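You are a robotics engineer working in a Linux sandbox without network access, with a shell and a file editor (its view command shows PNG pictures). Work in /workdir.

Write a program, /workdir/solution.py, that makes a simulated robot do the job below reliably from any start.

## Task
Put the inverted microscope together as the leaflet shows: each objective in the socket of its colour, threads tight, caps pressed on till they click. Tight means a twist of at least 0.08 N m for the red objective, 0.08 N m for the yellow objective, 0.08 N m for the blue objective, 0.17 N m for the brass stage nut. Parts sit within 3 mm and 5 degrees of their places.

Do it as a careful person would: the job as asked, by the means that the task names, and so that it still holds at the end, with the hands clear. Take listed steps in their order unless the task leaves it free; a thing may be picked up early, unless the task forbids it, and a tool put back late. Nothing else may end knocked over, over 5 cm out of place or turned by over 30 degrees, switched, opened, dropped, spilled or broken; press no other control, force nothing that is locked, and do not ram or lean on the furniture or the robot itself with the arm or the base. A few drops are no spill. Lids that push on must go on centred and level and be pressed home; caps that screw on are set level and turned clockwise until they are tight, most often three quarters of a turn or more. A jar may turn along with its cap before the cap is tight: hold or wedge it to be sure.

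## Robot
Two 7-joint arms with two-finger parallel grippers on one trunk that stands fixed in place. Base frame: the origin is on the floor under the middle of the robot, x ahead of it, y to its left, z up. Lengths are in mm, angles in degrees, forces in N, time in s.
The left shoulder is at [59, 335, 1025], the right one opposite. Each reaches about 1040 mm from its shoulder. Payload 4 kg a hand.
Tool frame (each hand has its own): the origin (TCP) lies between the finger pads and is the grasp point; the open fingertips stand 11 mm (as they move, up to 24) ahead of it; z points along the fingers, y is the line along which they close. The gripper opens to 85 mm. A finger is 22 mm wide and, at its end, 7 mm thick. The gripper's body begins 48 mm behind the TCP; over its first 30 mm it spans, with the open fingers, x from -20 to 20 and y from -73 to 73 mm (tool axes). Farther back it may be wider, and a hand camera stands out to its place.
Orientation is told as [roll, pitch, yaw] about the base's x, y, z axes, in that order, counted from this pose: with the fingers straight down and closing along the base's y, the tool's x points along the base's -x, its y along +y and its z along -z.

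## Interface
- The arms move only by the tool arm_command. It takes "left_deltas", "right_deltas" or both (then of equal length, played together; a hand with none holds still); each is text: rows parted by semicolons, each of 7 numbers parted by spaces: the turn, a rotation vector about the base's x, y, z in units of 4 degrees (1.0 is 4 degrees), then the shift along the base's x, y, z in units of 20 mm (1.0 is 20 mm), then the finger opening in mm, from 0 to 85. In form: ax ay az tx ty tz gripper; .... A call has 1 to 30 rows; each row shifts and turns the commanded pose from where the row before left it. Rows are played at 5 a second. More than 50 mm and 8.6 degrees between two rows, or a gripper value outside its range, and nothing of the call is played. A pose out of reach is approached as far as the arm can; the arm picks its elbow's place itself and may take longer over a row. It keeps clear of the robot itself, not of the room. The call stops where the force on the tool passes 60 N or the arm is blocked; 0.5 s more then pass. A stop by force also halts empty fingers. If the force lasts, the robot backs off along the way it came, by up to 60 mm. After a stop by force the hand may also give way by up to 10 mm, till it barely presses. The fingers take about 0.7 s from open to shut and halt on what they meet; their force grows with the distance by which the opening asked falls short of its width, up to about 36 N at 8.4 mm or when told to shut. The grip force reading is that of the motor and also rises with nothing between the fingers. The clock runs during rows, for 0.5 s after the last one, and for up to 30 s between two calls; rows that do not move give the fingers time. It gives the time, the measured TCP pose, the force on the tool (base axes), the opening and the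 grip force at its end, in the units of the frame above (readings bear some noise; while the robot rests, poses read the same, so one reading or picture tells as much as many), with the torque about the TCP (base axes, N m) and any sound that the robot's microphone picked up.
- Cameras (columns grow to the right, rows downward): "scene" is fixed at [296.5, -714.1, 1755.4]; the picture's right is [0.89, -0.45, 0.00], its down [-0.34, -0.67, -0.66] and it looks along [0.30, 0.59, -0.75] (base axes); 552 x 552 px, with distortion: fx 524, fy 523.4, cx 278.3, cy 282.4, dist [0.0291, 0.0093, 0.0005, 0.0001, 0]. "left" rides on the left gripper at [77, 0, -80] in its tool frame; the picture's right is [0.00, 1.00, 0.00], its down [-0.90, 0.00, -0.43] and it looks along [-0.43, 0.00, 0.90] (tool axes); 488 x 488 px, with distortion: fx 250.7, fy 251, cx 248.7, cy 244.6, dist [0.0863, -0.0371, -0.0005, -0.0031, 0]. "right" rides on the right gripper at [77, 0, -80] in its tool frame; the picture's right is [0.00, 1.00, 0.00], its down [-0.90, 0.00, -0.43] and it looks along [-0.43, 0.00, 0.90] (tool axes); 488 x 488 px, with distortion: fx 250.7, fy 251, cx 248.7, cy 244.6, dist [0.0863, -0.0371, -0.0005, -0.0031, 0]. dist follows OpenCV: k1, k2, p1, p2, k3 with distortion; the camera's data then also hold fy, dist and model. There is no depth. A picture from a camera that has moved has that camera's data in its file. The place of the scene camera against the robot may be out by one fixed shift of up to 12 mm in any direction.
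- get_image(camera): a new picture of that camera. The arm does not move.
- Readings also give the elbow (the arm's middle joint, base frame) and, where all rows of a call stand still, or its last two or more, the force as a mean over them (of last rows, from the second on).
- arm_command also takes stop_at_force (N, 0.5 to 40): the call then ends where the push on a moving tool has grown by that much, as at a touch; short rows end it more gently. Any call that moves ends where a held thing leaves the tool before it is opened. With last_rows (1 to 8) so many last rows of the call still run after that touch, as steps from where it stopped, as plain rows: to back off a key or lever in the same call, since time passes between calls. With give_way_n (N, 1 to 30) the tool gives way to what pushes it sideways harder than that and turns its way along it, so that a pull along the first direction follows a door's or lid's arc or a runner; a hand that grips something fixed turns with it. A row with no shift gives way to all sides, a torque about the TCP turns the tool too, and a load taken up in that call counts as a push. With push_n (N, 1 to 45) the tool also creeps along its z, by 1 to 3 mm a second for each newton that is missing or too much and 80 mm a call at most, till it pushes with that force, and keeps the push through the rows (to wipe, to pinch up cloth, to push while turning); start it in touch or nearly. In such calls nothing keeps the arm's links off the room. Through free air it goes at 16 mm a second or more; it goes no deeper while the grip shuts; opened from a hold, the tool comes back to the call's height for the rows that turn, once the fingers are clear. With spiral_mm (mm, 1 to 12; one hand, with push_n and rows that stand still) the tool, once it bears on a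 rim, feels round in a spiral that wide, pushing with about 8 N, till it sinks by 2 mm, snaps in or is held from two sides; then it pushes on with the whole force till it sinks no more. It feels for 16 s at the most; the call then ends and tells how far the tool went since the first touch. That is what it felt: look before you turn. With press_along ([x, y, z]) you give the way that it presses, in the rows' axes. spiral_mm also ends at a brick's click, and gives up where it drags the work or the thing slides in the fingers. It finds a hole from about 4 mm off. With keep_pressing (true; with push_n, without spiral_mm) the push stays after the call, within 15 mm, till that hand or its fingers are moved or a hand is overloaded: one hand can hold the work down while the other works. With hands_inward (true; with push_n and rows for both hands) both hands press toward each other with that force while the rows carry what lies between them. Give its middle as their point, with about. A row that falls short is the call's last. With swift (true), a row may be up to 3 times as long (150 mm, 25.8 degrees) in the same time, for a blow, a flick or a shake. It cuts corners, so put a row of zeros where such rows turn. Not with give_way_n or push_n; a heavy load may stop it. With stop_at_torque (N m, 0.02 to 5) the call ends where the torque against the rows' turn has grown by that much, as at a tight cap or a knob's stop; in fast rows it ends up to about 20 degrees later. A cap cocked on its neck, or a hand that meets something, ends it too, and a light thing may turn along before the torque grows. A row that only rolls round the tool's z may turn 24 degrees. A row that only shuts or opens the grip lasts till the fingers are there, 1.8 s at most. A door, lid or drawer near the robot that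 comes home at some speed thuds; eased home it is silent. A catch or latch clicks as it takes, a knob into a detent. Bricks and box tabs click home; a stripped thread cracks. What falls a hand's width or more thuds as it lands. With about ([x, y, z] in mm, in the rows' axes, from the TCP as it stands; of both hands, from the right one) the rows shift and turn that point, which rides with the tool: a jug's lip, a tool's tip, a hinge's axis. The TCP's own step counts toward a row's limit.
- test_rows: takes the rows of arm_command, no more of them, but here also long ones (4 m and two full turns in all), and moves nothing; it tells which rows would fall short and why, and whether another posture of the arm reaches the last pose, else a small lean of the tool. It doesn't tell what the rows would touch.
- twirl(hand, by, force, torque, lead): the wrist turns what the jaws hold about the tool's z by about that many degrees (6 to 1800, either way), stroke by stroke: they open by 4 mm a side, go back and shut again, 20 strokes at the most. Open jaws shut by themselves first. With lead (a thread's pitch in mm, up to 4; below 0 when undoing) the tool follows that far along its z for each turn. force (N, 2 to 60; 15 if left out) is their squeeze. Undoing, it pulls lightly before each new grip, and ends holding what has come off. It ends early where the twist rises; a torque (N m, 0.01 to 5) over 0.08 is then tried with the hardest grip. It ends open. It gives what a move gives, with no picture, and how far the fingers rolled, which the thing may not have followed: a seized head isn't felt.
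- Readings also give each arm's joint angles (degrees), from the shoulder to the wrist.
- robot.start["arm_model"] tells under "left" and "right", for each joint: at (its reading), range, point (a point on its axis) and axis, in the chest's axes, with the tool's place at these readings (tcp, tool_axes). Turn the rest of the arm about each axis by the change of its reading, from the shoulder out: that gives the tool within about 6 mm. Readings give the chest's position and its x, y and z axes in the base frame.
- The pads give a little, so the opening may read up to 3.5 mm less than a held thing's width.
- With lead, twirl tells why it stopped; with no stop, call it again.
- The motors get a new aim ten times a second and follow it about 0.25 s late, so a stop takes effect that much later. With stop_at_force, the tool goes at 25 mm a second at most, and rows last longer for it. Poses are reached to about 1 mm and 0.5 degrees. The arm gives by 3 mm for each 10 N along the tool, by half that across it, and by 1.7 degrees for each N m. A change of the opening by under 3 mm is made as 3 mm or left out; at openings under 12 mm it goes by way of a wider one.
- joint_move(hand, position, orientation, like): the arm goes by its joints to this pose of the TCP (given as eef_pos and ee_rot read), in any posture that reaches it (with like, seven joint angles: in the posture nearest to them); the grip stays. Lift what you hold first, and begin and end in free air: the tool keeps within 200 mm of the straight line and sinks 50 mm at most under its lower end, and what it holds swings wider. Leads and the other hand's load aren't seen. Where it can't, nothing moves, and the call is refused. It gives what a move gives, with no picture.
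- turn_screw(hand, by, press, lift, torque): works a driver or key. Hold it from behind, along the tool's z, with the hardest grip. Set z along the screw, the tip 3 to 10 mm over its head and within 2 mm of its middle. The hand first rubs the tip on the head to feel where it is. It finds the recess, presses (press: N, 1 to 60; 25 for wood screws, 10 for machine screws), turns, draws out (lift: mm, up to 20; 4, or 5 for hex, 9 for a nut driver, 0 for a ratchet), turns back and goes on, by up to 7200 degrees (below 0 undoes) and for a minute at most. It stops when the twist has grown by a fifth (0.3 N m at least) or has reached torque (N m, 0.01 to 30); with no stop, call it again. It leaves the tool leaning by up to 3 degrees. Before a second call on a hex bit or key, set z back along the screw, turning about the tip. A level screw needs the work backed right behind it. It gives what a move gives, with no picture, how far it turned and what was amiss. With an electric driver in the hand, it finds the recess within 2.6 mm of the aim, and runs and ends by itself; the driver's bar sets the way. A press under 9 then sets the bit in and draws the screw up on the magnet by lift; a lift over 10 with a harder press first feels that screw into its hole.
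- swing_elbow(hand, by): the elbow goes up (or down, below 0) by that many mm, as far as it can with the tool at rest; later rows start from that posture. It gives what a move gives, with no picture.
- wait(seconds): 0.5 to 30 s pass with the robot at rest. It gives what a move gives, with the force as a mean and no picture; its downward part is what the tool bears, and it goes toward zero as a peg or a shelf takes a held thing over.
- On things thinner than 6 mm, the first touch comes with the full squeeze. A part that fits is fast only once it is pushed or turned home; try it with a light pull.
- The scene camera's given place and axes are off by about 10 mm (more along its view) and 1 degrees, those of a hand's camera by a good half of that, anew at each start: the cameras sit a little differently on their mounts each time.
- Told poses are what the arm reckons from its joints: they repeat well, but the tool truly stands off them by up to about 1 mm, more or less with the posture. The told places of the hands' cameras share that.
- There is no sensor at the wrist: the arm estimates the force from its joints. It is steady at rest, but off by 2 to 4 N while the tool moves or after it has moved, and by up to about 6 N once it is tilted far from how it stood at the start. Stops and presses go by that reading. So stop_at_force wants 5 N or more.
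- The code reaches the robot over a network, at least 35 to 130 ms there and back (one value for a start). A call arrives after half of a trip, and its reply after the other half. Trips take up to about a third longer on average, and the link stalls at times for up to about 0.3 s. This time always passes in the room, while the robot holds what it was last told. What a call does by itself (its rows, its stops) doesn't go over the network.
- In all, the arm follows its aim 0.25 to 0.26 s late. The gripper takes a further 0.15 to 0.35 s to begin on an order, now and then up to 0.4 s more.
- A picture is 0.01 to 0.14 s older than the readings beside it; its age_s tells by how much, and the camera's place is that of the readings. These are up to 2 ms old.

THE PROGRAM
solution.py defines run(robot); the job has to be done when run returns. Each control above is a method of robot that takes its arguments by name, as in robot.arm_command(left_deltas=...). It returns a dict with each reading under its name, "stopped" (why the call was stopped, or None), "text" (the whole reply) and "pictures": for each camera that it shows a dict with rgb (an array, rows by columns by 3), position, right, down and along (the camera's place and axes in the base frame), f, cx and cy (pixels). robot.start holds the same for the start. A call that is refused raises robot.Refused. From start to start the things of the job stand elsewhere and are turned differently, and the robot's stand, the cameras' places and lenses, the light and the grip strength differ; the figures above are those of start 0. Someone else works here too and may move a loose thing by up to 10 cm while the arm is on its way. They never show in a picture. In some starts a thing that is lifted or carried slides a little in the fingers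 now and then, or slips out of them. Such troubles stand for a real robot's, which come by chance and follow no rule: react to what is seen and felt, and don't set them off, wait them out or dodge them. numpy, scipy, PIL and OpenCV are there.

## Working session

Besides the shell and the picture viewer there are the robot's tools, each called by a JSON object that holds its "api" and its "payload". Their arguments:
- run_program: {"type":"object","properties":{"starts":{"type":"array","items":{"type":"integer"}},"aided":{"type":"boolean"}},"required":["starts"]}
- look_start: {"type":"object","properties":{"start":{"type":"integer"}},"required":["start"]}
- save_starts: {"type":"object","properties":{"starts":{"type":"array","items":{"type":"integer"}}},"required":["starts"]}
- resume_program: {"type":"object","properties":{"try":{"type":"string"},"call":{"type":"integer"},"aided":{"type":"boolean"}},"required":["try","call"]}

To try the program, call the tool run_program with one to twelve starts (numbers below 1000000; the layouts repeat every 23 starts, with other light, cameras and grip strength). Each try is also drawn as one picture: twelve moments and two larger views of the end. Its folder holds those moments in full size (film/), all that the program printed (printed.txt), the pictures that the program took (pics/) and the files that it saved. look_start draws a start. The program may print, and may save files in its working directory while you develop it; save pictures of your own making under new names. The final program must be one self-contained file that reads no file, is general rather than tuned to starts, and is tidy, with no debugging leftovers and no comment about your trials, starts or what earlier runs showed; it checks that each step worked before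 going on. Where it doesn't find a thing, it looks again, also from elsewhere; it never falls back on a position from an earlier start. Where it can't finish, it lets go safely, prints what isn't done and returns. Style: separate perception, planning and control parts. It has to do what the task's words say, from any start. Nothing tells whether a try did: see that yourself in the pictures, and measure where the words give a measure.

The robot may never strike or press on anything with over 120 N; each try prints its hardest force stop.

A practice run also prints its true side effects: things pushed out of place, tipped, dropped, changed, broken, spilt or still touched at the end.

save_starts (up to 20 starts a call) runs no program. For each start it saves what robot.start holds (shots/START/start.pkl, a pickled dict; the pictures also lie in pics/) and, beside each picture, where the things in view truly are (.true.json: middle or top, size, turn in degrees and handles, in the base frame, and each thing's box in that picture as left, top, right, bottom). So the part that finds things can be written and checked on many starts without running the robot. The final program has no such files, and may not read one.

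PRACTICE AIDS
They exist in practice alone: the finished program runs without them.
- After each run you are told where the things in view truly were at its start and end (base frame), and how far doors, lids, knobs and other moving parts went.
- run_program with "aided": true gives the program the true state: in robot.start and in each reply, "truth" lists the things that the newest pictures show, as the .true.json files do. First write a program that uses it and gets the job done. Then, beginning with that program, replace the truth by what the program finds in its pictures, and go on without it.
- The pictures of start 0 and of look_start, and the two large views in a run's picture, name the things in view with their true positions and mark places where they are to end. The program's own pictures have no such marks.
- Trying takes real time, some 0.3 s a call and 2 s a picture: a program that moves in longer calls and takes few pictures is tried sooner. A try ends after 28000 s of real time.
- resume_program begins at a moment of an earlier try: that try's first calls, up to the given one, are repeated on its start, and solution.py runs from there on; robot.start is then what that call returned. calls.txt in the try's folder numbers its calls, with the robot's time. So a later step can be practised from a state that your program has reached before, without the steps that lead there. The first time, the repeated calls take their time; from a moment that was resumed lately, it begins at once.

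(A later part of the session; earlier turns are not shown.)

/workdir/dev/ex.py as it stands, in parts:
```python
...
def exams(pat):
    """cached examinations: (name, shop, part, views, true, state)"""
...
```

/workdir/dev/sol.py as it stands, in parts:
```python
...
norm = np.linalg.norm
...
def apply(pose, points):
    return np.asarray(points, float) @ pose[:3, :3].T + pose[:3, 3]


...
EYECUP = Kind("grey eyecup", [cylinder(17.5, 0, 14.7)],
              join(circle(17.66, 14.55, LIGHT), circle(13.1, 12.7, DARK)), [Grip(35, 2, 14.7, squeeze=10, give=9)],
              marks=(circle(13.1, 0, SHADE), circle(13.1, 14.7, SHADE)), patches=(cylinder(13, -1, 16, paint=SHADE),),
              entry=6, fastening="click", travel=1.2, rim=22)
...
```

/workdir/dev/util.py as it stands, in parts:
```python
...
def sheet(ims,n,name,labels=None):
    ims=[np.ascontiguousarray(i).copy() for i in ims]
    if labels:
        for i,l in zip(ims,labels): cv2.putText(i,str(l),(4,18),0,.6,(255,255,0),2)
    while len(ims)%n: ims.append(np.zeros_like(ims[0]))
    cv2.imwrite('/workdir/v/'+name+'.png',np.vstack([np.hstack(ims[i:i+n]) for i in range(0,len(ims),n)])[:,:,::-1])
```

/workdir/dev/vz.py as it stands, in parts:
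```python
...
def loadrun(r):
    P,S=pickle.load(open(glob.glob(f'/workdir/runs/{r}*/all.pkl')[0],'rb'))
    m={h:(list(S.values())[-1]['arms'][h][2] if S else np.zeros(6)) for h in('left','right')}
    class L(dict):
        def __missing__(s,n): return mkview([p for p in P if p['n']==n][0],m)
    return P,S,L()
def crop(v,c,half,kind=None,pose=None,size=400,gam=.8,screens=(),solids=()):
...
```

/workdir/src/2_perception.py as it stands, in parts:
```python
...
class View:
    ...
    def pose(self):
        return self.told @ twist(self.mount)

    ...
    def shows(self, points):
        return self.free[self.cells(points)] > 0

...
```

```bash
cd /workdir && cat src/5_job.py; cat dev/hook.py dev/mk.sh dev/scatter.py
```

```text
# ======================================================================================
# The job
# ======================================================================================

REST = {"left": shift(450, 480, 1200) @ pointing(15, 15), "right": shift(450, -480, 1200) @ pointing(-15, 15)}
WORKPLACE = shift(650, 0, BENCH)           # the middle of the stretch of bench that the arms reach
WAYS = {"right": -1, "left": 1}
ATTEMPTS = 6                               # how many setbacks a part may have
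STEPS = 16                                 # and how often it is taken up in all


class Workshop:
    """What is known of the bench, and how the hands get about on it to learn more."""

    def __init__(self, robot):
        self.robot = robot
        self.arms = {side: Arm(robot, side) for side in WAYS}
        self.base, self.parts = leaflet()
        self.fixtures = [solid.at(WORKPLACE) for solid in (BENCH_TOP, BACKDROP, UNSEEN)]
        self.surveys = 0

    def solids(self, but=None):
        return [solid for thing in [self.base, *self.parts] if thing is not but for solid in thing.solids]

    def stands(self):
        """The rack, the rest and the holder, placed by the parts that were found in them."""
        kept = [part for part in self.parts if part.home is not None]
        stands = [solid.at(part.home) for part in kept for solid in part.kind.stand]
        feet = [part.home[:3, 3] for part in kept if part.kind.level == STOPPER.level]
        if feet:
            stands.append(RACK.at(shift(np.mean(feet, 0)) @ turn(bearing(feet[-1] - feet[0]) * Z)))
        return stands

    def obstacles(self, but=None):
        return self.solids(but) + self.stands() + self.fixtures

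    def free_spots(self, part):
        """A few places on the bench, between those where things were kept, with room to set a part down."""
        homes = [other.home[:3, 3] for other in self.parts if other.home is not None]
        spots = [np.r_[(a + b)[:2] / 2, BENCH] for a, b in itertools.combinations_with_replacement(homes, 2)]
        solids, size = self.obstacles(part), norm(part.kind.hull - part.kind.middle, axis=1).max()
        solids, rated, chosen = [solid for solid in solids if solid.pose[2, 3] > BENCH], [], []
        for spot in spots:
            stretch = min(abs(norm(spot - shoulder) - 540) for shoulder in SHOULDERS.values())
            rated.append((stretch / 8 + norm(spot - part.pose[:3, 3]) / 15 - gap(spot[None], size, solids, 45), spot))
        for _, spot in sorted(rated, key=lambda r: r[0]):
            if all(norm(spot - other) > 60 for other in chosen):
                chosen.append(spot)
        return chosen[:5]

    def perches(self, part):
        """A cloud of the points at which the middle of a fallen part may be: just off the bench or other things."""
        axes = np.arange(-300, 270, 6), np.arange(-620, 620, 6), np.arange(8, 190, 9)
        points = apply(self.base.pose, np.stack(np.meshgrid(*axes), -1).reshape(-1, 3))
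        room = points[:, 2] - BENCH
        for solid in self.solids(part) + self.stands():
            room = np.minimum(room, solid.distance(points))
        return points[(room > 3) & (room < max(norm(part.kind.soles, axis=1)) + 5)]

    def travel(self, arm, goal, part=None, held=None):
        """Take a hand to a pose around all obstacles; gently if it carries a part, whose pose in it is `held`."""
        load = apply(held, part.kind.hull) if part else np.zeros((0, 3))
        poses = route(arm.side, arm.pose, goal, max(arm.opening, arm.width), self.obstacles(part), load)
        if poses is None:
            raise NoWay(f"there is no clear way for the {arm.side} hand")
        shares = (1 / 3, 2 / 3, 1) if part else (1,)
        arm.move([pose for a, b in zip([arm.aim, *poses], poses) for pose in between(a, b, shares)])

    def use(self, side):
        """The arm of that side in a sound posture, with the other one out of its way."""
        for arm in self.arms.values():
            if arm.twisted:
                with suppress(Setback):
                    self.travel(arm, REST[arm.side])
                arm.unwind(REST[arm.side])
            elif arm.side != side and norm((arm.pose - REST[arm.side])[:3, 3]) > 20:
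                self.travel(arm, REST[arm.side])
        return self.arms.get(side)

    def look_at(self, arm, target, distance, *angles):
        """A list with a picture of a point, or an empty one if the hand cannot get a view of it."""
        tool = viewpoint(arm.side, target, distance, self.obstacles(), *angles)
        if tool is not None:
            with suppress(NoWay):
                arm.opening = OPEN
                self.travel(arm, tool)
                return [arm.look()]
        return []

    def overviews(self):
        """Pictures of the whole workplace: first the scene camera's, then the hands'."""
        yield View(self.robot.get_image(camera="scene")["pictures"]["scene"], np.zeros(6))
        for y, (side, way) in itertools.product((100, 350), WAYS.items()):
            yield from self.look_at(self.use(side), apply(WORKPLACE, (0, y * way, 0)), 420, 0, 30)

    def find_base(self):
        sightings = (spot_base(view, WORKPLACE[:2, 3], (250, 500)) for view in self.overviews())
        self.base.pose = next((pose for pose in sightings if pose is not None), None)
        if self.base.pose is None:
            raise Setback("the microscope's base is nowhere to be seen")

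    def calibrate(self, arm):
        """Learn how a hand's camera sits on its mount, and where the base is, from views of the base."""
        views, sightings = [], []
        for x, y, heading, lean in ((20, 0, 100, 25), (-10, -100, 45, 30), (-40, 0, 0, 45),
                                    (-10, 100, -45, 30), (20, 0, -100, 25), (60, 0, 0, 20)):
            for view in self.look_at(arm, apply(self.base.pose, (x, y, 90)), 260, heading, lean):
                pose = spot_base(view, self.base.pose[:2, 3], (90, 90))
                if pose is not None:
                    views.append(view)
                    sightings.append(pose)
        if len(views) < 3:
            raise Setback(f"the {arm.side} camera does not make out the microscope's base")
        self.base.pose = fit_mount(views, sightings)
        self.base.views += views

    def chart(self, side):
        """A chart of the bench on one side of the base. Each survey takes it from other places."""
        arm, way, views = self.use(side), WAYS[side], []
        aside = apply(turn(137 * self.surveys * Z), 50 * X * (self.surveys > 0))
        for x, y, z, heading in ((70, 170, 140, 0), (50, 240, 0, 60), (-70, 310, 0, 0), (50, 380, 0, -60)):
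            views += self.look_at(arm, apply(self.base.pose, aside + (x, y * way, z)), 340 - z / 2, heading * way, 20)
        return Chart(views, self.base.pose @ shift(10, 340 * way, 0), (260, 270))

    def survey(self):
        """Look the bench over: forget the parts that are gone, and find those that stand as they are kept."""
        charts, loose = [self.chart(side) for side in WAYS], [part for part in self.parts if not part.done]
        self.surveys += 1
        for part in (part for part in loose if part.pose is not None):
            views = min(charts, key=lambda chart: norm((chart.frame - part.pose)[:3, 3])).views
            part.pose = fit(part.kind, part.pose, views, FLAT, (2, 2), self.solids(part))
            if support(part.kind, part.pose, views, self.solids(part)) < SEEN:
                note("gone", part.kind.name, part.pose[:3, 3])
                part.lose()
        for bar in (0.8, SEEN):
            kinds = dict.fromkeys(part.kind for part in loose if part.pose is None)
            matches = [(share, pose, kind) for kind in kinds for chart in charts
                       for share, pose in chart.find(kind, self.solids()) if share > bar]
            for share, pose, kind in sorted(matches, key=lambda match: -match[0]):
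                part = next((p for p in loose if p.kind is kind and p.pose is None), None)
                if part and gap(apply(pose, [(0, 0, kind.height / 2)]), 0, self.solids()) > 6:
                    part.pose, part.home = pose, pose if part.home is None else part.home
                    note("found", kind.name, share, pose[:3, 3]) if share < .85 or self.surveys > 1 else 0
        return [view for chart in charts for view in chart.views]

    def scenery(self, part):
        """All that shows in a picture beside a part."""
        patches = [patch.at(other.pose) for other in self.parts for patch in other.kind.patches
                   if other is not part and other.pose is not None]
        return self.solids(part) + self.stands() + patches + [BACKDROP.at(self.base.pose)]

    def examine(self, part):
        """Look at a part from close by and all round, and correct its pose. Gives the merit of that pose."""
        middle, views = apply(part.pose, part.kind.middle), []
        sides = sorted(WAYS, key=lambda side: abs(norm(middle - SHOULDERS[side]) - 580))
        for side, angles in itertools.product(sides, ((130, 20), (70, 5), (0, -5), (-70, 5), (-130, 20), (0, 35))):
            if len(views) < 5:
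                views += self.look_at(self.use(side), middle, 160 + part.kind.radius, *angles)
        if len(views) < 2:
            return 0
        search = Search(part.kind, views, self.scenery(part))
        found = [search.best(middle, part.pose)]
        while len(found) < 3 and found[-1][0] < SURE:
            found.append(search.best(middle, found[-1][1]))
        merit, part.pose = found[-1]
        note("examined", part.kind.name, len(views), merit, part.pose[:3, 3], tilt(part.pose))
        if part.engaged:
            part.pose = shift((part.pose - part.place)[:3, 3]) @ part.place
        return merit

    def trace(self, part, views):
        """Find a lost part in whatever pose it lies: roughly in wide views, then from close by."""
        search, found = Search(part.kind, views, self.scenery(part)), []
        leads = [search.best(seed) for seed in search.seeds(self.perches(part), part.trail, 6)]
        leads += [(search.merit(pose) + 0.1, pose) for pose in (part.pose, part.place) if pose is not None]
        note("leads", *[(round(float(m), 2), p[:3, 3].round().tolist()) for m, p in leads])
        for promise, pose in sorted(leads, key=lambda lead: -lead[0]):
            if len(found) < 4 and all(merit < max(promise, SURE) and norm((pose - other)[:2, 3]) > 30
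                                      for merit, other in found):
                part.pose = pose
                found.append((self.examine(part), part.pose))
        merit, pose = max(found, key=lambda lead: lead[0])
        part.pose, part.trail = (pose, None) if merit > LIKELY else (None, part.trail)

    def look_again(self):
        """Survey the bench anew, and trace each part that has been lost."""
        views = self.survey()
        lost = [part for part in self.parts if part.trail is not None]
        for side, x in itertools.product(reversed(WAYS), (-150, 60)):
            if any(part.pose is None for part in lost):
                views += self.look_at(self.use(side), apply(self.base.pose, (x, 0, 50)), 330, 0, 20)
        for part in sorted(lost, key=lambda part: (part.pose is None, -part.kind.radius)):
            self.trace(part, views)

    def take_stock(self):
        """Find the base and all parts."""
        for arm in self.arms.values():
            with suppress(Setback):
                arm.unwind(REST[arm.side])
        self.find_base()
        self.fixtures = [solid.at(self.base.pose) for solid in (BENCH_TOP, BACKDROP, UNSEEN)]
        for side in ("left", "right"):
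            self.calibrate(self.use(side))
        while self.surveys < 3 and any(part.pose is None for part in self.parts):
            self.survey()
        self.fixtures = [solid.at(self.base.pose) for solid in (BENCH_TOP, BACKDROP)]

    def measure(self, arm, thing):
        """Refine the pose of a thing in the microscope by the camera of the hand that will work on it."""
        if sum(view.mount is arm.mount for view in thing.views) < 2:
            top = apply(thing.pose, thing.kind.edges.point.mean(0))
            thing.views += self.look_at(arm, top, 170, 30) + self.look_at(arm, top, 170, -30)
        views = [view for view in thing.views if view.mount is arm.mount]
        if views:
            thing.pose = fit(thing.kind, thing.pose, views, FLAT, (4, 2, 2), self.solids(thing))


class Handling:
    """A hand's dealings with one part, from the grasp to the release."""

    def __init__(self, shop, part, pick):
        self.shop, self.part, self.kind = shop, part, part.kind
        self.pick, self.grip, self.arm = pick, pick.grip, shop.use(pick.side)
        self.origin = part.pose
        self.held = None                     # the part's pose in the tool's frame, while it is in the hand

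    def close_on(self, tool):
        """Go gently to a pose around the part, and shut the jaws."""
        arm = self.arm
        if arm.touch(tool, 4, 8) and norm((arm.pose - tool)[:3, 3]) > 2.5:
            raise Setback("the fingers met something on their way to it")
        arm.jaws(self.grip.shut)
        note("width", arm.width, arm.read("finger_force"))
        if not arm.holds(self.grip):
            raise Setback("the fingers did not close on it")

    def take_over(self, pose):
        self.origin = self.part.pose = pose
        self.held = along_pads(inv(self.arm.pose) @ pose @ self.pick.grasp) @ inv(self.pick.grasp)

    def lift(self):
        self.arm.move(self.arm.line(lifted(self.arm.aim, self.part), 8))

    def carry(self, tool):
        self.shop.travel(self.arm, within_reach(self.arm.side, tool), self.part, self.held)
        if not self.arm.holds(self.grip):
            raise Setback("it slipped out of the fingers")

    def put_down(self, goal):
        """Carry the part over a pose and lower it until it rests."""
        arm, tool = self.arm, goal @ inv(self.held)
        self.carry(shift(0, 0, self.kind.lift) @ tool)
        arm.touch(shift(0, 0, -15) @ tool, 2.5, 6)
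        note("put down", (arm.pose - tool)[:3, 3])
        if self.kind.level and (arm.pose - tool)[2, 3] > 3:
            arm.feel_for_hole(-Z, 8)
        self.part.pose, self.held = goal, None

    def let_go(self):
        """Open the jaws and draw the fingers back the way they point."""
        self.arm.jaws(self.grip.wide)
        self.arm.move(self.arm.line(within_reach(self.arm.side, self.arm.pose @ shift(0, 0, -DRAW)), 8))

    def back_out(self):
        """After a setback, put a part that is still held back where it came from, and get the hand clear."""
        arm, part = self.arm, self.part
        note("back out", arm.look() and "", __import__("sys").exception())
        if self.held is not None:
            part.pose = arm.pose @ self.held
            away = within_reach(arm.side, shift((self.kind.entry + HOVER) * part.up) @ arm.pose)
            try:
                if arm.holds(self.grip) and not arm.touch(away, 4, 15):
< truncated lines 273-309 >
...was set down")


class Fitting(Handling):
    """Takes a part to its place and fastens it there."""

    def __init__(self, shop, part, pick, place):
        super().__init__(shop, part, pick)
        shop.measure(self.arm, part.parent)
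        self.place, self.goal = place, part.place @ place.grasp @ inv(pick.grasp)
        self.in_hand = squeezed(part.kind, self.grip, pick.grasp)
        self.clicks = self.arm.clicks
        note("plan", pick.side, angle(pick.grasp[:3, 2], -Z), bearing((part.pose @ pick.grasp)[:, 0]), bearing((part.place @ place.grasp)[:, 0]), place.stroke, pick.cost, place.cost)

    def work(self):
        arm, kind, goal = self.arm, self.kind, self.goal
        on_thread = kind.fastening == "screw" and self.part.engaged
        first_view = self.take()
        if not on_thread:
            self.lift()
            self.carry(raised(goal @ inv(self.held), goal, kind.entry + HOVER + 20))
            self.held = track_in_hand(self.in_hand, self.held, first_view, arm.look())
            arm.move(arm.line(raised(goal @ inv(self.held), goal, kind.entry + HOVER), 10))
            insert(arm, goal, self.held, kind.entry, kind.travel)
        if kind.fastening == "screw":
            screw_down(arm, shift((arm.pose @ self.held - goal)[:3, 3]) @ goal, kind.travel, self.place)
        self.part.pose, self.held = goal @ turn(-kind.sag * Y), None
        if kind.fastening == "click":
            self.click()

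    def take(self):
        """Look at the part from close by and close the jaws on it. Gives a picture of it in the grip."""
        arm, part, kind, pose = self.arm, self.part, self.kind, self.part.pose
        arm.opening = self.grip.loose if part.engaged else self.grip.wide
        self.shop.travel(arm, standoff(arm.side, pose @ self.pick.grasp, part))
        if not part.engaged:
            views, screens = [arm.look()], self.shop.solids(part)
            pose = fit(kind, pose, views, FLAT, (7, 4, 2, 2), screens)
            note("close look", support(kind, pose, views, screens), pose[:3, 3], (pose - part.pose)[:2, 3])
            if not support(kind, pose, views, screens) > SEEN:
                raise Setback("it is no longer where it was")
        arm.move(arm.line(lifted(pose @ self.pick.grasp, part), 15))
        self.close_on(pose @ self.pick.grasp)
        view = arm.look()
        self.take_over(fit(self.in_hand, pose, [view], (0.3, 0.3, 0.01, 0.01, 0.01, 0.3), (5, 3, 2)))
        return view

    def click(self):
        """Press a held cap home: in the grip as far as that holds, then with the fingertips on its top."""
        arm, kind, pose = self.arm, self.kind, self.part.pose
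        if arm.clicks == self.clicks:
            press(arm, pose[:3, 2], 0.7 * arm.read("finger_force"), 2.5)
        arm.jaws(self.grip.loose)
        if arm.clicks > self.clicks:
            return
        arm.move(arm.line(raised(arm.pose, pose, kind.height - self.grip.low + 8), 8))
        arm.jaws(kind.rim)
        if not any(press_on_top(arm, pose, on_top(kind, self.place)) for _ in range(3)):
            raise Setback("it does not click")

    def let_go(self):
        """Open the jaws a little and lift them off the part."""
        arm, part = self.arm, self.part
        arm.jaws(max(self.grip.loose, arm.opening))
        arm.move([*arm.line(within_reach(arm.side, lifted(arm.pose, part)), 8), standoff(arm.side, arm.pose, part)])

    def inspect(self):
        """See that the part sits in its place, unless its click has told so; twice if the first look leaves doubt."""
        part, screens = self.part, self.shop.solids(self.part)
        if self.kind.fastening != "click":
            part.views = [self.arm.look()]
            part.pose = fit(self.kind, part.pose, part.views, FLAT, screens=screens)
            note("inspect", support(self.kind, part.pose, part.views, screens), (part.pose - part.place)[:3, 3])
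            if not support(self.kind, part.pose, part.views, screens) > SEEN:
                self.shop.measure(self.arm, part)
                note("again", support(self.kind, part.pose, part.views, screens), (part.pose - part.place)[:3, 3])
            if not (support(self.kind, part.pose, part.views, screens) > GLIMPSED and part.within(2.5)):
                part.lose()
                raise Setback("it does not sit in its place")
        part.done = True


def next_step(shop, part):
    """What to do with a part: fit it if it stands ready, else right it, else fit it as it lies."""
    if part.pose is None:
        raise Setback("it is nowhere to be seen")
    solids = shop.obstacles(part)
    transfer = plan_transfer(part, solids)
    ready = part.engaged or any(angle(sole, -part.pose[2, :3]) < 5 for sole in [-Z, *part.kind.footings])
    move = None if ready and transfer else plan_righting(part, shop.free_spots(part), solids)
    if move:
        return Righting(shop, part, *move)
    if transfer:
        return Fitting(shop, part, *transfer)
    raise Setback("no hand can take it from where it lies")


def install(shop, part):
    """Put one part in its place. After a setback it is looked for anew, unless it is known to be in its socket."""
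    setbacks, unsure = 0, part.pose is None
    for _ in range(STEPS):
        try:
            if unsure:
                part.lose()
                shop.look_again()
                part.done = part.kind.fastening == "set" and part.within(2.5)
            unsure = part.engaged
            if not part.done:
                next_step(shop, part).perform()
        except Setback as setback:
            print(f"{part.kind.name}: {setback}")
            setbacks, unsure = setbacks + 1, unsure or not part.engaged
        if part.done:
            return
        if setbacks == ATTEMPTS:
            break
    raise Setback(f"the {part.kind.name} could not be put in its place")


def run(robot):
    shop = Workshop(robot)
    try:
        shop.take_stock()
        for part in shop.parts:
            install(shop, part)
    except Setback as setback:
        print(f"Giving up: {setback}")
    with suppress(Setback):
        shop.use(None)
    left = [part.kind.name for part in shop.parts if not part.done]
    print("Not done: " + ", ".join(left) if left else "The microscope is assembled.")


# ---------------------------------------------------------------- development harness
import pickle, time, traceback, os, copy
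np.set_printoptions(precision=2, suppress=True, linewidth=200)
NOTES = []
def note(*a):
    NOTES.append(' '.join(['  '] + [('%.2f' % v if isinstance(v, (float, np.floating)) else str(v)) for v in a]))
class Spy:
    def __init__(s, robot):
        s.r = robot; s.start = robot.start; s.Refused = robot.Refused; s.n = 0; s.pics = []; s.log = []; s.last = robot.start; s.tag = ''; s.truth = None
    def __getattr__(s, name):
        def call(**kw):
            s.n += 1
            o = getattr(s.r, name)(**kw)
            if name == 'get_image':
                p = o['pictures'][kw['camera']]
                s.pics.append(dict(p, cam=kw['camera'], n=s.n, tag=s.tag, truth=o.get('truth'), state={k: v for k, v in s.last.items() if k not in ('pictures', 'text')}))
                s.truth = o.get('truth'); s.log.append('%d picture %s' % (s.n, kw['camera']))
            else:
                s.last = o; h = kw.get('hand') or ('right' if 'right_deltas' in kw else 'left')
                ex = {k: v for k, v in o.items() if not k.startswith(('left', 'right', 'chest', 'stops so')) and k not in ('text', 't', 'truth', 'pictures') and v is not None}
                s.log.append(' '.join(map(str, [s.n, o['t'], h[0], kw.get(h + '_deltas', '').count(';') + 1, {k: v for k, v in kw.items() if 'deltas' not in k and k not in ('position', 'orientation', 'like', 'press_along')} or '', o[h + '_eef_pos'], o[h + '_ee_rot'], 'F', o[h + '_ft_force'], 'T', o[h + '_wrist_torque'], 'w', o[h + '_gripper_width'], o[h + '_finger_force'], 'q', [int(v) for v in o[h + '_joint angles']], ex or ''])).replace(', ', ','))
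                snd = {k: v for k, v in ex.items() if k != 'stopped' and 'as much as was asked' not in str(v) and 'torque grew' not in str(v)}
                if snd: note('   !', s.n, str(snd)[:200])
            return o
        return call
_vi = View.__init__
def _init(s, picture, mount, tool=None, opening=OPEN):
    _vi(s, picture, mount, tool, opening); s.args = (dict(picture), tool, opening)
View.__init__ = _init
def dump(job):
    side = lambda v: [a.side for a in job.arms.values() if a.mount is v.mount][0]
    return dict(n=job.robot.n, arms={k: (a.aim.copy(), a.opening, a.mount.copy(), {x: y for x, y in a.reading.items() if x != 'pictures'}) for k, a in job.arms.items()},
                things=[(copy.copy(t.pose), t.done, [(side(v), v.args) for v in t.views]) for t in [job.base, *job.parts]],
                homes=[t.home for t in job.parts], fixtures=[(s.pose, s.half, s.round, s.paint) for s in job.fixtures])
def restore(job, d):
    for k, (aim, op, m, rd) in d['arms'].items():
        a = job.arms[k]; a.aim, a.opening, a.reading = aim, op, rd; a.mount[:] = m
    for t, (pose, done, vs) in zip([job.base, *job.parts], d['things']):
        t.pose, t.done, t.views = pose, done, [View(a[0], job.arms[s].mount, *a[1:]) for s, a in vs]
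    for t, h in zip(job.parts, d.get('homes', [])): t.home = h; t.trail = h[:3, 3] if t.pose is None else None
    job.fixtures = [Solid(*s) for s in d['fixtures'][:2]]; job.surveys = 1
    job.robot.n = d['n']
GO_ON = False; RESUME = None; LAST = 99; SKIP = ()
_run, _install, _stock, _ai = run, install, Workshop.take_stock, next_step
STATES = {}
class Enough(BaseException): pass
def next_step(job, part):
    STATES[('call', job.robot.n)] = dump(job); note('step at call', job.robot.n); return _ai(job, part)
_ex = Workshop.examine
def true_of(job, part, pics):
    K = part.kind; c = apply(part.pose, (K.hull.max(0) + K.hull.min(0)) / 2)
    T = [t for p in pics for t in p['truth'] or [] if t['name'].replace('port ', '') == K.name]
    if T:
        t = min(T, key=lambda t: norm(c - t['centre'])); note('  TRUE tilt', t['tilt'], 'err', (c - t['centre']).round(1))
def _examine(job, part):
    k = len(job.robot.pics); d = dump(job); m = _ex(job, part); true_of(job, part, job.robot.pics[k:])
    STATES[('exam', job.robot.n)] = dict(d, part=job.parts.index(part), pose=part.pose.copy(), merit=m, pics=[p['n'] for p in job.robot.pics[k:]]); note('  exam', job.robot.n); return m
Workshop.examine = _examine
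_tr = Workshop.trace
def _trace(job, part, views):
    STATES[('trace', job.robot.n)] = dict(dump(job), part=job.parts.index(part), trail=part.trail, pics=[p['n'] for p in job.robot.pics if any(v.rgb is p['rgb'] for v in views)]); note('trace', part.kind.name, job.robot.n); _tr(job, part, views)
Workshop.trace = _trace
def install(job, part):
    i = job.parts.index(part)
    if part.done: return
    STATES.setdefault(i, dump(job))
    if i > LAST: raise Enough
    if i in SKIP: part.done = True; return
    job.robot.tag = '%d %s' % (i, part.kind.name); job.robot.log.append('== ' + job.robot.tag)
    NOTES.append('== %d %s call %d t %s' % (i, part.kind.name, job.robot.n, job.robot.last.get('t')))
    if getattr(part.parent, 'failed', 0): part.failed = part.done = True; return
    try: _install(job, part)
    except Setback:
        if not GO_ON: raise
        part.failed = part.done = True; note('FAILED'); return
    T = [t for t in job.robot.truth or [] if t['name'].replace('port ', '') == part.kind.name]
    if T and part.pose is not None:
        c = apply(part.pose, ({HEAD: -15.7, PILLAR: -57}.get(part.kind, 0), 0, part.kind.height / 2)); t = min(T, key=lambda t: norm(c - t['centre']))
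        note('TRUTH', apply(inv(job.base.pose), t['centre']).round(1), 'tilt', t['tilt'], 'yaw', t['yaw'], 'err', (c - t['centre']).round(1))
def stock(job):
    global JOB
    JOB = job
    if RESUME: restore(job, RESUME)
    else:
        _stock(job); note('mounts', *[a.mount for a in job.arms.values()], job.base.pose[:3, 3], bearing(job.base.pose[:, 0]))
Workshop.take_stock = stock
def run(robot):
    T0 = time.time(); spy = Spy(robot)
    try: _run(spy)
    except Enough: pass
    except Exception: print("\n".join(l for l in traceback.format_exc().split("\n") if "^^" not in l)[-420:])
    finally:
        note('END t', spy.last.get('t'), 'real', int(time.time() - T0), 'cpu', int(time.process_time()), 'MB', __import__('resource').getrusage(0).ru_maxrss // 1024, 'calls', spy.n, 'pics', len(spy.pics))
        open('notes.txt', 'w').write('\n'.join(NOTES) + '\n'); open('log.txt', 'w').write('\n'.join(spy.log) + '\n')
        STATES['end'] = dump(JOB); pickle.dump((spy.pics, STATES), open('all.pkl', 'wb'))
#!/bin/bash
# usage: mk.sh [final] | mk.sh [run part_index|- [python lines]]
cd /workdir; cat src/*.py dev/hook.py > dev/sol.py
if [ "$1" = final ]; then cat src/*.py | grep -v '^ *note(' > solution.py; exit; fi
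cp dev/sol.py solution.py
if [ -n "$1" ] && [ "$1" != - ]; then python - $1 $2 <<'P' >> solution.py
import sys,pickle,glob,base64,zlib
k=sys.argv[2];k=('call',int(k[1:])) if k[0]=='c' else int(k)
f=glob.glob('runs/%s*/all.pkl'%sys.argv[1])[0];d=pickle.load(open(f,'rb'))[1][k]
print('RESUME = pickle.loads(__import__("zlib").decompress(__import__("base64").b64decode(%r)))'%base64.b64encode(zlib.compress(pickle.dumps(d))))
print(f,'resume at call',d['n'],file=sys.stderr)
P
fi
echo "$3" >> solution.py; ls -la solution.py
_inst2 = _install
def _install(job, part):
    """drop the part on purpose, then recover it and (if FIT) install it"""
    i = job.parts.index(part); rng = np.random.default_rng(int(job.base.pose[1, 3] * 100) % 9999 + i)
    if i not in DROP:
        if FIT: _inst2(job, part)
        return
    if not FIT: part.parent, part.seat = job.base, inv(job.base.pose) @ part.place
    try:
        a = Fitting(job, part, *plan_transfer(part, job.obstacles(part))); arm = a.arm
        a.take(); a.lift()
        for tries in range(300):
            tl = rng.uniform(10, 70) if part.kind.height > 20 else rng.uniform(70, 130) * (1 - tries / 400)
            d = apply(turn(rng.uniform(0, 360) * Z), X)
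            t = shift(*rng.uniform([0, -40], [50, 40]), rng.uniform(10, 60)) @ about(shift(arm.pose[:3, 3]), turn(tl * d)) @ arm.pose
            if reachable(arm.side, t, DIP) and clearance(arm.side, t, 70, job.obstacles(part), apply(a.held, part.kind.hull)) > 14: break
        job.travel(arm, t, part, a.held); arm.play([min(arm.width + 25, 85)] * 12); part.pose = arm.pose @ a.held; part.lose()
    except Setback as e: note('drop failed', str(e)); part.lose()
    try: _inst2(job, part)
    except Ready: note('READY')
    except Setback: note('FAILED'); part.trail = None; part.done = True
class Ready(Exception): pass
_ns = next_step
def next_step(job, part):
    s = _ns(job, part)
    if not FIT and isinstance(s, Fitting):
        try: s.take()
        finally: s.let_go()
        raise Ready
    return s
```

```bash
cd /workdir && sed -n 268,312p src/5_job.py; cat dev/ed.py dev/vz.py dev/ex.py dev/f4.py dev/notes.py dev/lg.sh dev/pv.py; ls -d runs/*; du -sh runs
```

```text
        if self.held is not None:
            part.pose = arm.pose @ self.held
            away = within_reach(arm.side, shift((self.kind.entry + HOVER) * part.up) @ arm.pose)
            try:
                if arm.holds(self.grip) and not arm.touch(away, 4, 15):
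                    self.put_down(part.home if replace(part, pose=self.origin).engaged else self.origin)
            except Setback:
                if arm.holds(self.grip):
                    arm.touch(shift(0, 0, BENCH - arm.pose[2, 3]) @ arm.pose, 4, 8)
                part.pose = arm.pose @ self.held
        self.let_go()

    def perform(self):
        try:
            self.work()
        except Setback:
            self.back_out()
            raise
        self.let_go()
        self.inspect()


class Righting(Handling):
    """Takes a part as it lies and sets it down in a better pose."""

    def __init__(self, shop, part, pick, goal):
        super().__init__(shop, part, pick)
        self.goal = goal
        note("righting", pick.side, pick.grip.width, pick.cost, 90 - angle((part.pose @ pick.grasp)[:3, 0], Z), 90 - angle((goal @ pick.grasp)[:3, 0], Z), goal[:3, 3], tilt(goal))

    def work(self):
        tool = self.part.pose @ self.pick.grasp
        self.arm.opening = self.grip.wide
        self.shop.travel(self.arm, tool @ shift(0, 0, -DRAW))
        self.close_on(tool)
        self.take_over(self.part.pose)
        self.lift()
        self.put_down(self.goal)

    def inspect(self):
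        if self.shop.examine(self.part) < LIKELY:
            raise Setback("it did not stay where it was set down")


class Fitting(Handling):
def sub(f,a,b):
    f='/workdir/src/'+{'h':'0_head','m':'1_models','p':'2_perception','l':'3_planning','c':'4_control','j':'5_job'}[f]+'.py' if len(f)==1 else f
    s=open(f).read();assert s.count(a)==1,(f,a,s.count(a));open(f,'w').write(s.replace(a,b))
import util,pickle,time,glob,sys
from sol import *
from util import sheet
def mkview(p,m):
    h=p['cam']
    if h=='scene': v=View(p,np.zeros(6))
    else:
        T=shift(p['state'][h+'_eef_pos']);T[:3,:3]=util.rpy2R(p['state'][h+'_ee_rot']);v=View(p,m[h],T,p['state'][h+'_gripper_width'])
    v.p=p;return v
def loadrun(r):
    P,S=pickle.load(open(glob.glob(f'/workdir/runs/{r}*/all.pkl')[0],'rb'))
    m={h:(list(S.values())[-1]['arms'][h][2] if S else np.zeros(6)) for h in('left','right')}
    class L(dict):
        def __missing__(s,n): return mkview([p for p in P if p['n']==n][0],m)
    return P,S,L()
def crop(v,c,half,kind=None,pose=None,size=400,gam=.8,screens=(),solids=()):
    q=v.project(np.array([c],float))[0];h=half*v.focal[0]/apply(inv(v.pose),c)[2];k=size/(2*h)
    im=cv2.warpAffine(v.p['rgb'],np.array([[k,0,size/2-k*q[0]],[0,k,size/2-k*q[1]]]),(size,size),flags=cv2.INTER_CUBIC)
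    im=(255*(im/255.)**gam).astype('uint8')
    def dots(X,col):
        for u,cl in zip((v.project(X)-q)*k+size/2,col):
            if np.abs(u).max()<5000: cv2.circle(im,(int(u[0]*16),int(u[1]*16)),20,cl,-1,cv2.LINE_AA,4)
    if kind:
        E=visible_edges(kind,pose,v,screens)
        if len(E): dots(E.point,[(0,255,0) if g>4 else (255,0,255) for g in match_edges(E,v,1.5)[2]])
    for s in solids: X=s.surface(8);dots(X,[(255,160,0)]*len(X))
    return im
def old():
    P=util.load('004');M,B=pickle.load(open('m004c.pkl','rb'));return P,(lambda i:mkview(P[i],M))
def tune(edge_fn,x0,poses,views,span=3):
    """fit free numbers of an edge model; poses: one per view"""
    x=np.array(x0,float)
    for sp in (span,2,2,1.5):
        M=[]
        for p,v in zip(poses,views):
            E=edge_fn(*x).at(p);away=(unit(E.point-v.pose[:3,3])*E.out).sum(1)
            ok=v.shows(E.point)&np.choose(E.side+1,[away<-.2,True,away>.02]);f,a,g=match_edges(E,v,sp);M.append((p,v,f,a,ok&(g>4)))
        res=lambda x:np.concatenate([((v.project(edge_fn(*x).at(p).point)-f)*a).sum(1)[ok] for p,v,f,a,ok in M])
        x=least_squares(res,x,loss='cauchy',f_scale=.5).x
    print('tune',x,len(res(x)),np.median(np.abs(res(x))).round(2));return x
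from cases import *
import os
def exams(pat):
    """cached examinations: (name, shop, part, views, true, state)"""
    for f in sorted(glob.glob(f'../runs/{pat}/all.pkl')):
        P,S=pickle.load(open(f,'rb'))
        for k,d in S.items():
            if type(k) is tuple and k[0]=='exam' and d['pics']:
                shop=mkshop(d);m={h:a.mount for h,a in shop.arms.items()};p=shop.parts[d['part']];V=[mkview(q,m) for q in P if q['n'] in d['pics']]
                c=apply(d['pose'],p.kind.middle);T=[t for v in V for t in v.p['truth'] or [] if t['name'].replace('port ','')==p.kind.name and norm(c-t['centre'])<45]
                yield f.split('/')[2].replace('_start','.')+':%d'%k[1],shop,p,V,(min(T,key=lambda t:norm(c-t['centre'])) if T else None),d
if __name__=='__main__':
    ims=[];L=[];want=sys.argv[2:]
    for n,shop,p,V,t,d in exams(sys.argv[1]):
        if n.split('.')[1] in want:
            for v in (V*3)[:4]: ims.append(crop(v,t['centre'] if t else apply(d['pose'],p.kind.middle),max(p.kind.radius,p.kind.height/2)*1.35+5,size=190,gam=.7));L.append(n[4:]+(' t%d'%t['tilt'] if t else '') if v is V[0] else '')
    sheet(ims,8,'a',L)
from ex import *
only=[int(a) for a in sys.argv[2:]];seen=[]
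def old():
    for r,i,S,sv,cv,_ in cases('018*'):
        d=S['true',i];d.setdefault('homes',[x[0] for x in S[0]['things'][1:]]);shop=mkshop(d);p=shop.parts[i];p.pose=shift(np.array(d['true']['centre'])-p.kind.middle+2)
        if cv: yield '018.%s'%r,shop,p,(cv if len(cv)>2 else cv+sv),d['true'],d
for n,shop,p,V,t,d in (old() if sys.argv[1]=='old' else exams(sys.argv[1])):
    K=p.kind;i=shop.parts.index(p)
    if only and i not in only or t and (n[:6],t['centre']) in seen: continue
    if t: seen.append((n[:6],t['centre']))
    t0=time.time();s=Search(K,V,shop.scenery(p));R=[];rf=s.refined
    def ref(x):
        r=list(rf(x));R.extend(r);return r
    s.refined=ref;m,pose=s.best(apply(p.pose,K.middle));m2,p2=max([r for r in R if angle(r[1][:3,2],pose[:3,2])>25],key=lambda r:r[0])
    print(n,i,'%.2f t%d'%(m,round(tilt(pose))),'/%d e%.1f'%(t['tilt'],norm(apply(pose,(K.hull.max(0)+K.hull.min(0))/2)-t['centre'])) if t else 'z%d'%pose[2,3],'(%.2f t%d) %ds'%(m2,round(tilt(p2)),time.time()-t0),end=' | ',flush=True)
print()
import sys,glob,re
t=open(glob.glob(f'/workdir/runs/{sys.argv[1]}/notes.txt')[0]).read()
for b in t.split('== ')[1:]:
    if b.split()[0] in sys.argv[2:]:
        b=b.replace('; the commanded pose is now the measured one','').replace("the held thing left the tool",'LEFT').replace("tool went since the first touch",'went')
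        L=[re.sub(r'(\d\d)\.\d*',r'\1',re.sub(' +',' ',l.strip())) for l in b.strip().split('\n')]
        if 'r' in sys.argv: L=[l for l in L if l.split()[0] not in('plan','step','width','trace','leads')]
        print('==',sys.argv[1],' | '.join(l[:300 if l[:5]=='leads' else 110] for l in L))
#!/bin/bash
awk -v a=$2 -v b=$3 '$1+0>=a && $1+0<=b' /workdir/runs/$1/log.txt | sed 's/; the commanded pose is now the measured one//; s/stop_at_force/saf/; s/stopped in //' | cut -c1-${4:-200}
# pv.py run:n,n run:n ...  whole pictures
from vz import *
ims=[];L=[]
for a in sys.argv[1:]:
    r,ns=a.split(':');P,S=pickle.load(open(f'/workdir/runs/{r}/all.pkl','rb'))
    for n in ns.split(','):
        p=[p for p in P if p['n']>=int(n)][0];ims.append(cv2.resize((255*(p['rgb']/255.)**.8).astype('uint8'),(400,400),interpolation=cv2.INTER_AREA));L.append(r[9:]+':%d'%p['n'])
sheet(ims,min(4,len(ims)),'a',L)
runs/002_start1
runs/003_start0
runs/004_start0
runs/005_start0
runs/006_start0
runs/007_start0
runs/008_start1
runs/009_start1
runs/010_start1
runs/011_start1
runs/011_start2
runs/012_start0
runs/012_start1
runs/012_start2
runs/013_start0
runs/013_start2
runs/014_start0
runs/015_start0
runs/016_start13
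runs/016_start14
runs/016_start18
runs/016_start19
runs/016_start3
runs/016_start4
runs/016_start5
runs/016_start6
runs/016_start7
runs/016_start9
runs/017_start10
runs/017_start11
runs/017_start12
runs/017_start14
runs/017_start18
runs/017_start19
runs/017_start3
runs/017_start5
runs/017_start6
runs/017_start7
runs/017_start8
runs/017_start9
runs/018_start1
runs/018_start15
runs/018_start16
runs/018_start8
runs/019_start6
runs/019_start8
runs/020_start6
4.0G	runs
```

```bash
cd /workdir/dev && ./mk.sh >/dev/null; cat cases.py; cat util.py; timeout 550 python f4.py '0[12][90]_*' 13 14
```

```text
from vz import *
class R: start=pickle.load(open('/workdir/shots/0/start.pkl','rb'))
def mkshop(d):
    shop=Workshop(R);shop.robot=type('r',(),{})();restore(shop,d);return shop
def cases(pat='018*'):
    for f in sorted(glob.glob(f'../runs/{pat}/all.pkl')):
        P,S=pickle.load(open(f,'rb'));m={h:S[0]['arms'][h][2] for h in WAYS}
        for i in range(19):
            if ('true',i) in S:
                yield f.split('/')[2][9:],i,S,[mkview(p,m) for p in P if p['tag']=='%d survey'%i],[mkview(p,m) for p in P if p['tag']=='%d close'%i],(P,m)
if __name__=='__main__':
    ims=[]
    for r,i,S,sv,cv,_ in cases():
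        t=S['true',i]['true'];K=leaflet()[1][i].kind
        if cv: ims.append((i,crop(cv[min(1,len(cv)-1)],t['centre'],max(t['size'])*.7+12,size=176,gam=.7),'%s:%d t%d'%(r,i,t['tilt'])))
    ims.sort(key=lambda x:x[0]);sheet([x[1] for x in ims],10,'a',[x[2] for x in ims])
import sys;sys.path.insert(0,'/workdir/dev')
from xlib import *
import glob
def load(run):
    P=[]
    for f in sorted(glob.glob(f'/workdir/runs/{run}*/pics*.pkl')): P+=pickle.load(open(f,'rb'))
    return P
def sheet(ims,n,name,labels=None):
    ims=[np.ascontiguousarray(i).copy() for i in ims]
    if labels:
        for i,l in zip(ims,labels): cv2.putText(i,str(l),(4,18),0,.6,(255,255,0),2)
    while len(ims)%n: ims.append(np.zeros_like(ims[0]))
    cv2.imwrite('/workdir/v/'+name+'.png',np.vstack([np.hstack(ims[i:i+n]) for i in range(0,len(ims),n)])[:,:,::-1])
019.6:442 13 0.84 t90 /90 e0.7 (0.83 t90) 10s | 019.6:461 13 0.77 t90 /90 e0.4 (0.76 t90) 10s | 019.6:480 13 0.87 t180 /180 e0.4 (0.87 t0) 9s | 019.8:563 13 0.24 t90 z917 (0.22 t90) 8s | 019.8:573 13 0.46 t180 z960 (0.43 t0) 11s | 019.8:583 13 0.30 t180 z914 (0.24 t90) 9s | 019.8:594 13 0.09 t180 z914 (0.08 t0) 7s | 019.8:636 13 0.24 t90 z917 (0.23 t90) 10s | 019.8:646 13 0.19 t90 z917 (0.18 t90) 8s | 019.8:656 13 0.25 t90 z917 (0.24 t90) 9s | 019.8:666 13 0.25 t90 z917 (0.23 t90) 8s | 019.8:702 13 0.36 t90 z917 (0.23 t90) 8s | 019.8:712 13 0.23 t90 z920 (0.23 t99) 11s | 019.8:722 13 0.22 t180 z914 (0.14 t145) 9s | 019.8:732 13 0.31 t180 z914 (0.23 t0) 7s | 020.6:761 13 0.11 t71 z914 (0.05 t180) 7s | 020.6:772 13 0.01 t90 z917 (0.00 t90) 7s | 020.6:783 13 0.02 t180 z914 (-0.00 t90) 11s | 020.6:794 13 0.58 t138 /139 e0.8 (0.57 t42) 8s | 020.6:819 13 0.75 t90 /90 e0.6 (0.74 t90) 11s | 020.6:839 13 0.82 t180 /180 e0.6 (0.81 t0) 10s | 020.6:858 13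 0.73 t90 /90 e0.8 (0.72 t90) 9s | 020.6:878 13 0.82 t180 /180 e0.4 (0.82 t0) 8s | 020.6:897 13 0.73 t90 /90 e0.5 (0.72 t90) 8s | 020.6:917 13 0.82 t180 /180 e0.6 (0.81 t0) 11s | 020.6:936 13 0.72 t90 /90 e0.9 (0.71 t90) 11s | 020.6:956 13 0.81 t180 /180 e1.0 (0.81 t0) 11s | 020.6:1119 13 0.06 t180 z914 (0.02 t0) 9s | 020.6:1130 13 0.41 t82 z929 (0.38 t97) 8s | 020.6:1141 13 0.23 t83 z916 (0.15 t132) 7s | 020.6:1172 13 0.05 t180 z914 (0.03 t0) 3s | 020.6:1182 13 0.04 t180 z914 (0.02 t0) 11s | 020.6:1193 13 0.05 t180 z914 (0.02 t0) 7s | 020.6:1204 13 0.04 t90 z917 (0.03 t90) 7s | 
```

```bash
cd /workdir/dev && cat > g1.py <<'E'
from ex import *
ims=[];L=[]
for n,shop,p,V,t,d in exams('020_*'):
    if n.split(':')[1] in ('839','858'):
        for v in V[:5]:
            ims.append(crop(v,t['centre'],26,size=360,gam=.6));L.append(n[4:]+' t%d'%t['tilt'])
    if n.split(':')[1]=='839':
        o=[q for q in shop.parts if q.kind is EYECUP and q is not p][0];oc=apply(o.pose,o.kind.middle)
P,S,VV=loadrun('020_start6')
c=[]
for q in P:
    if q['cam']=='scene' or q['n']>1000: continue
    v=VV[q['n']]
    if v.shows(oc[None]+[[20,0,0],[-20,0,0],[0,20,0],[0,-20,0]]).all(): c.append((norm(v.pose[:3,3]-oc),q['n']))
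for dd,n in sorted(c)[:5]:
    ims.append(crop(VV[n],oc,26,size=360,gam=.6));L.append('up %d d%d'%(n,dd))
sheet(ims,5,'a',L)
E
python g1.py
```

```text
(no output)
```

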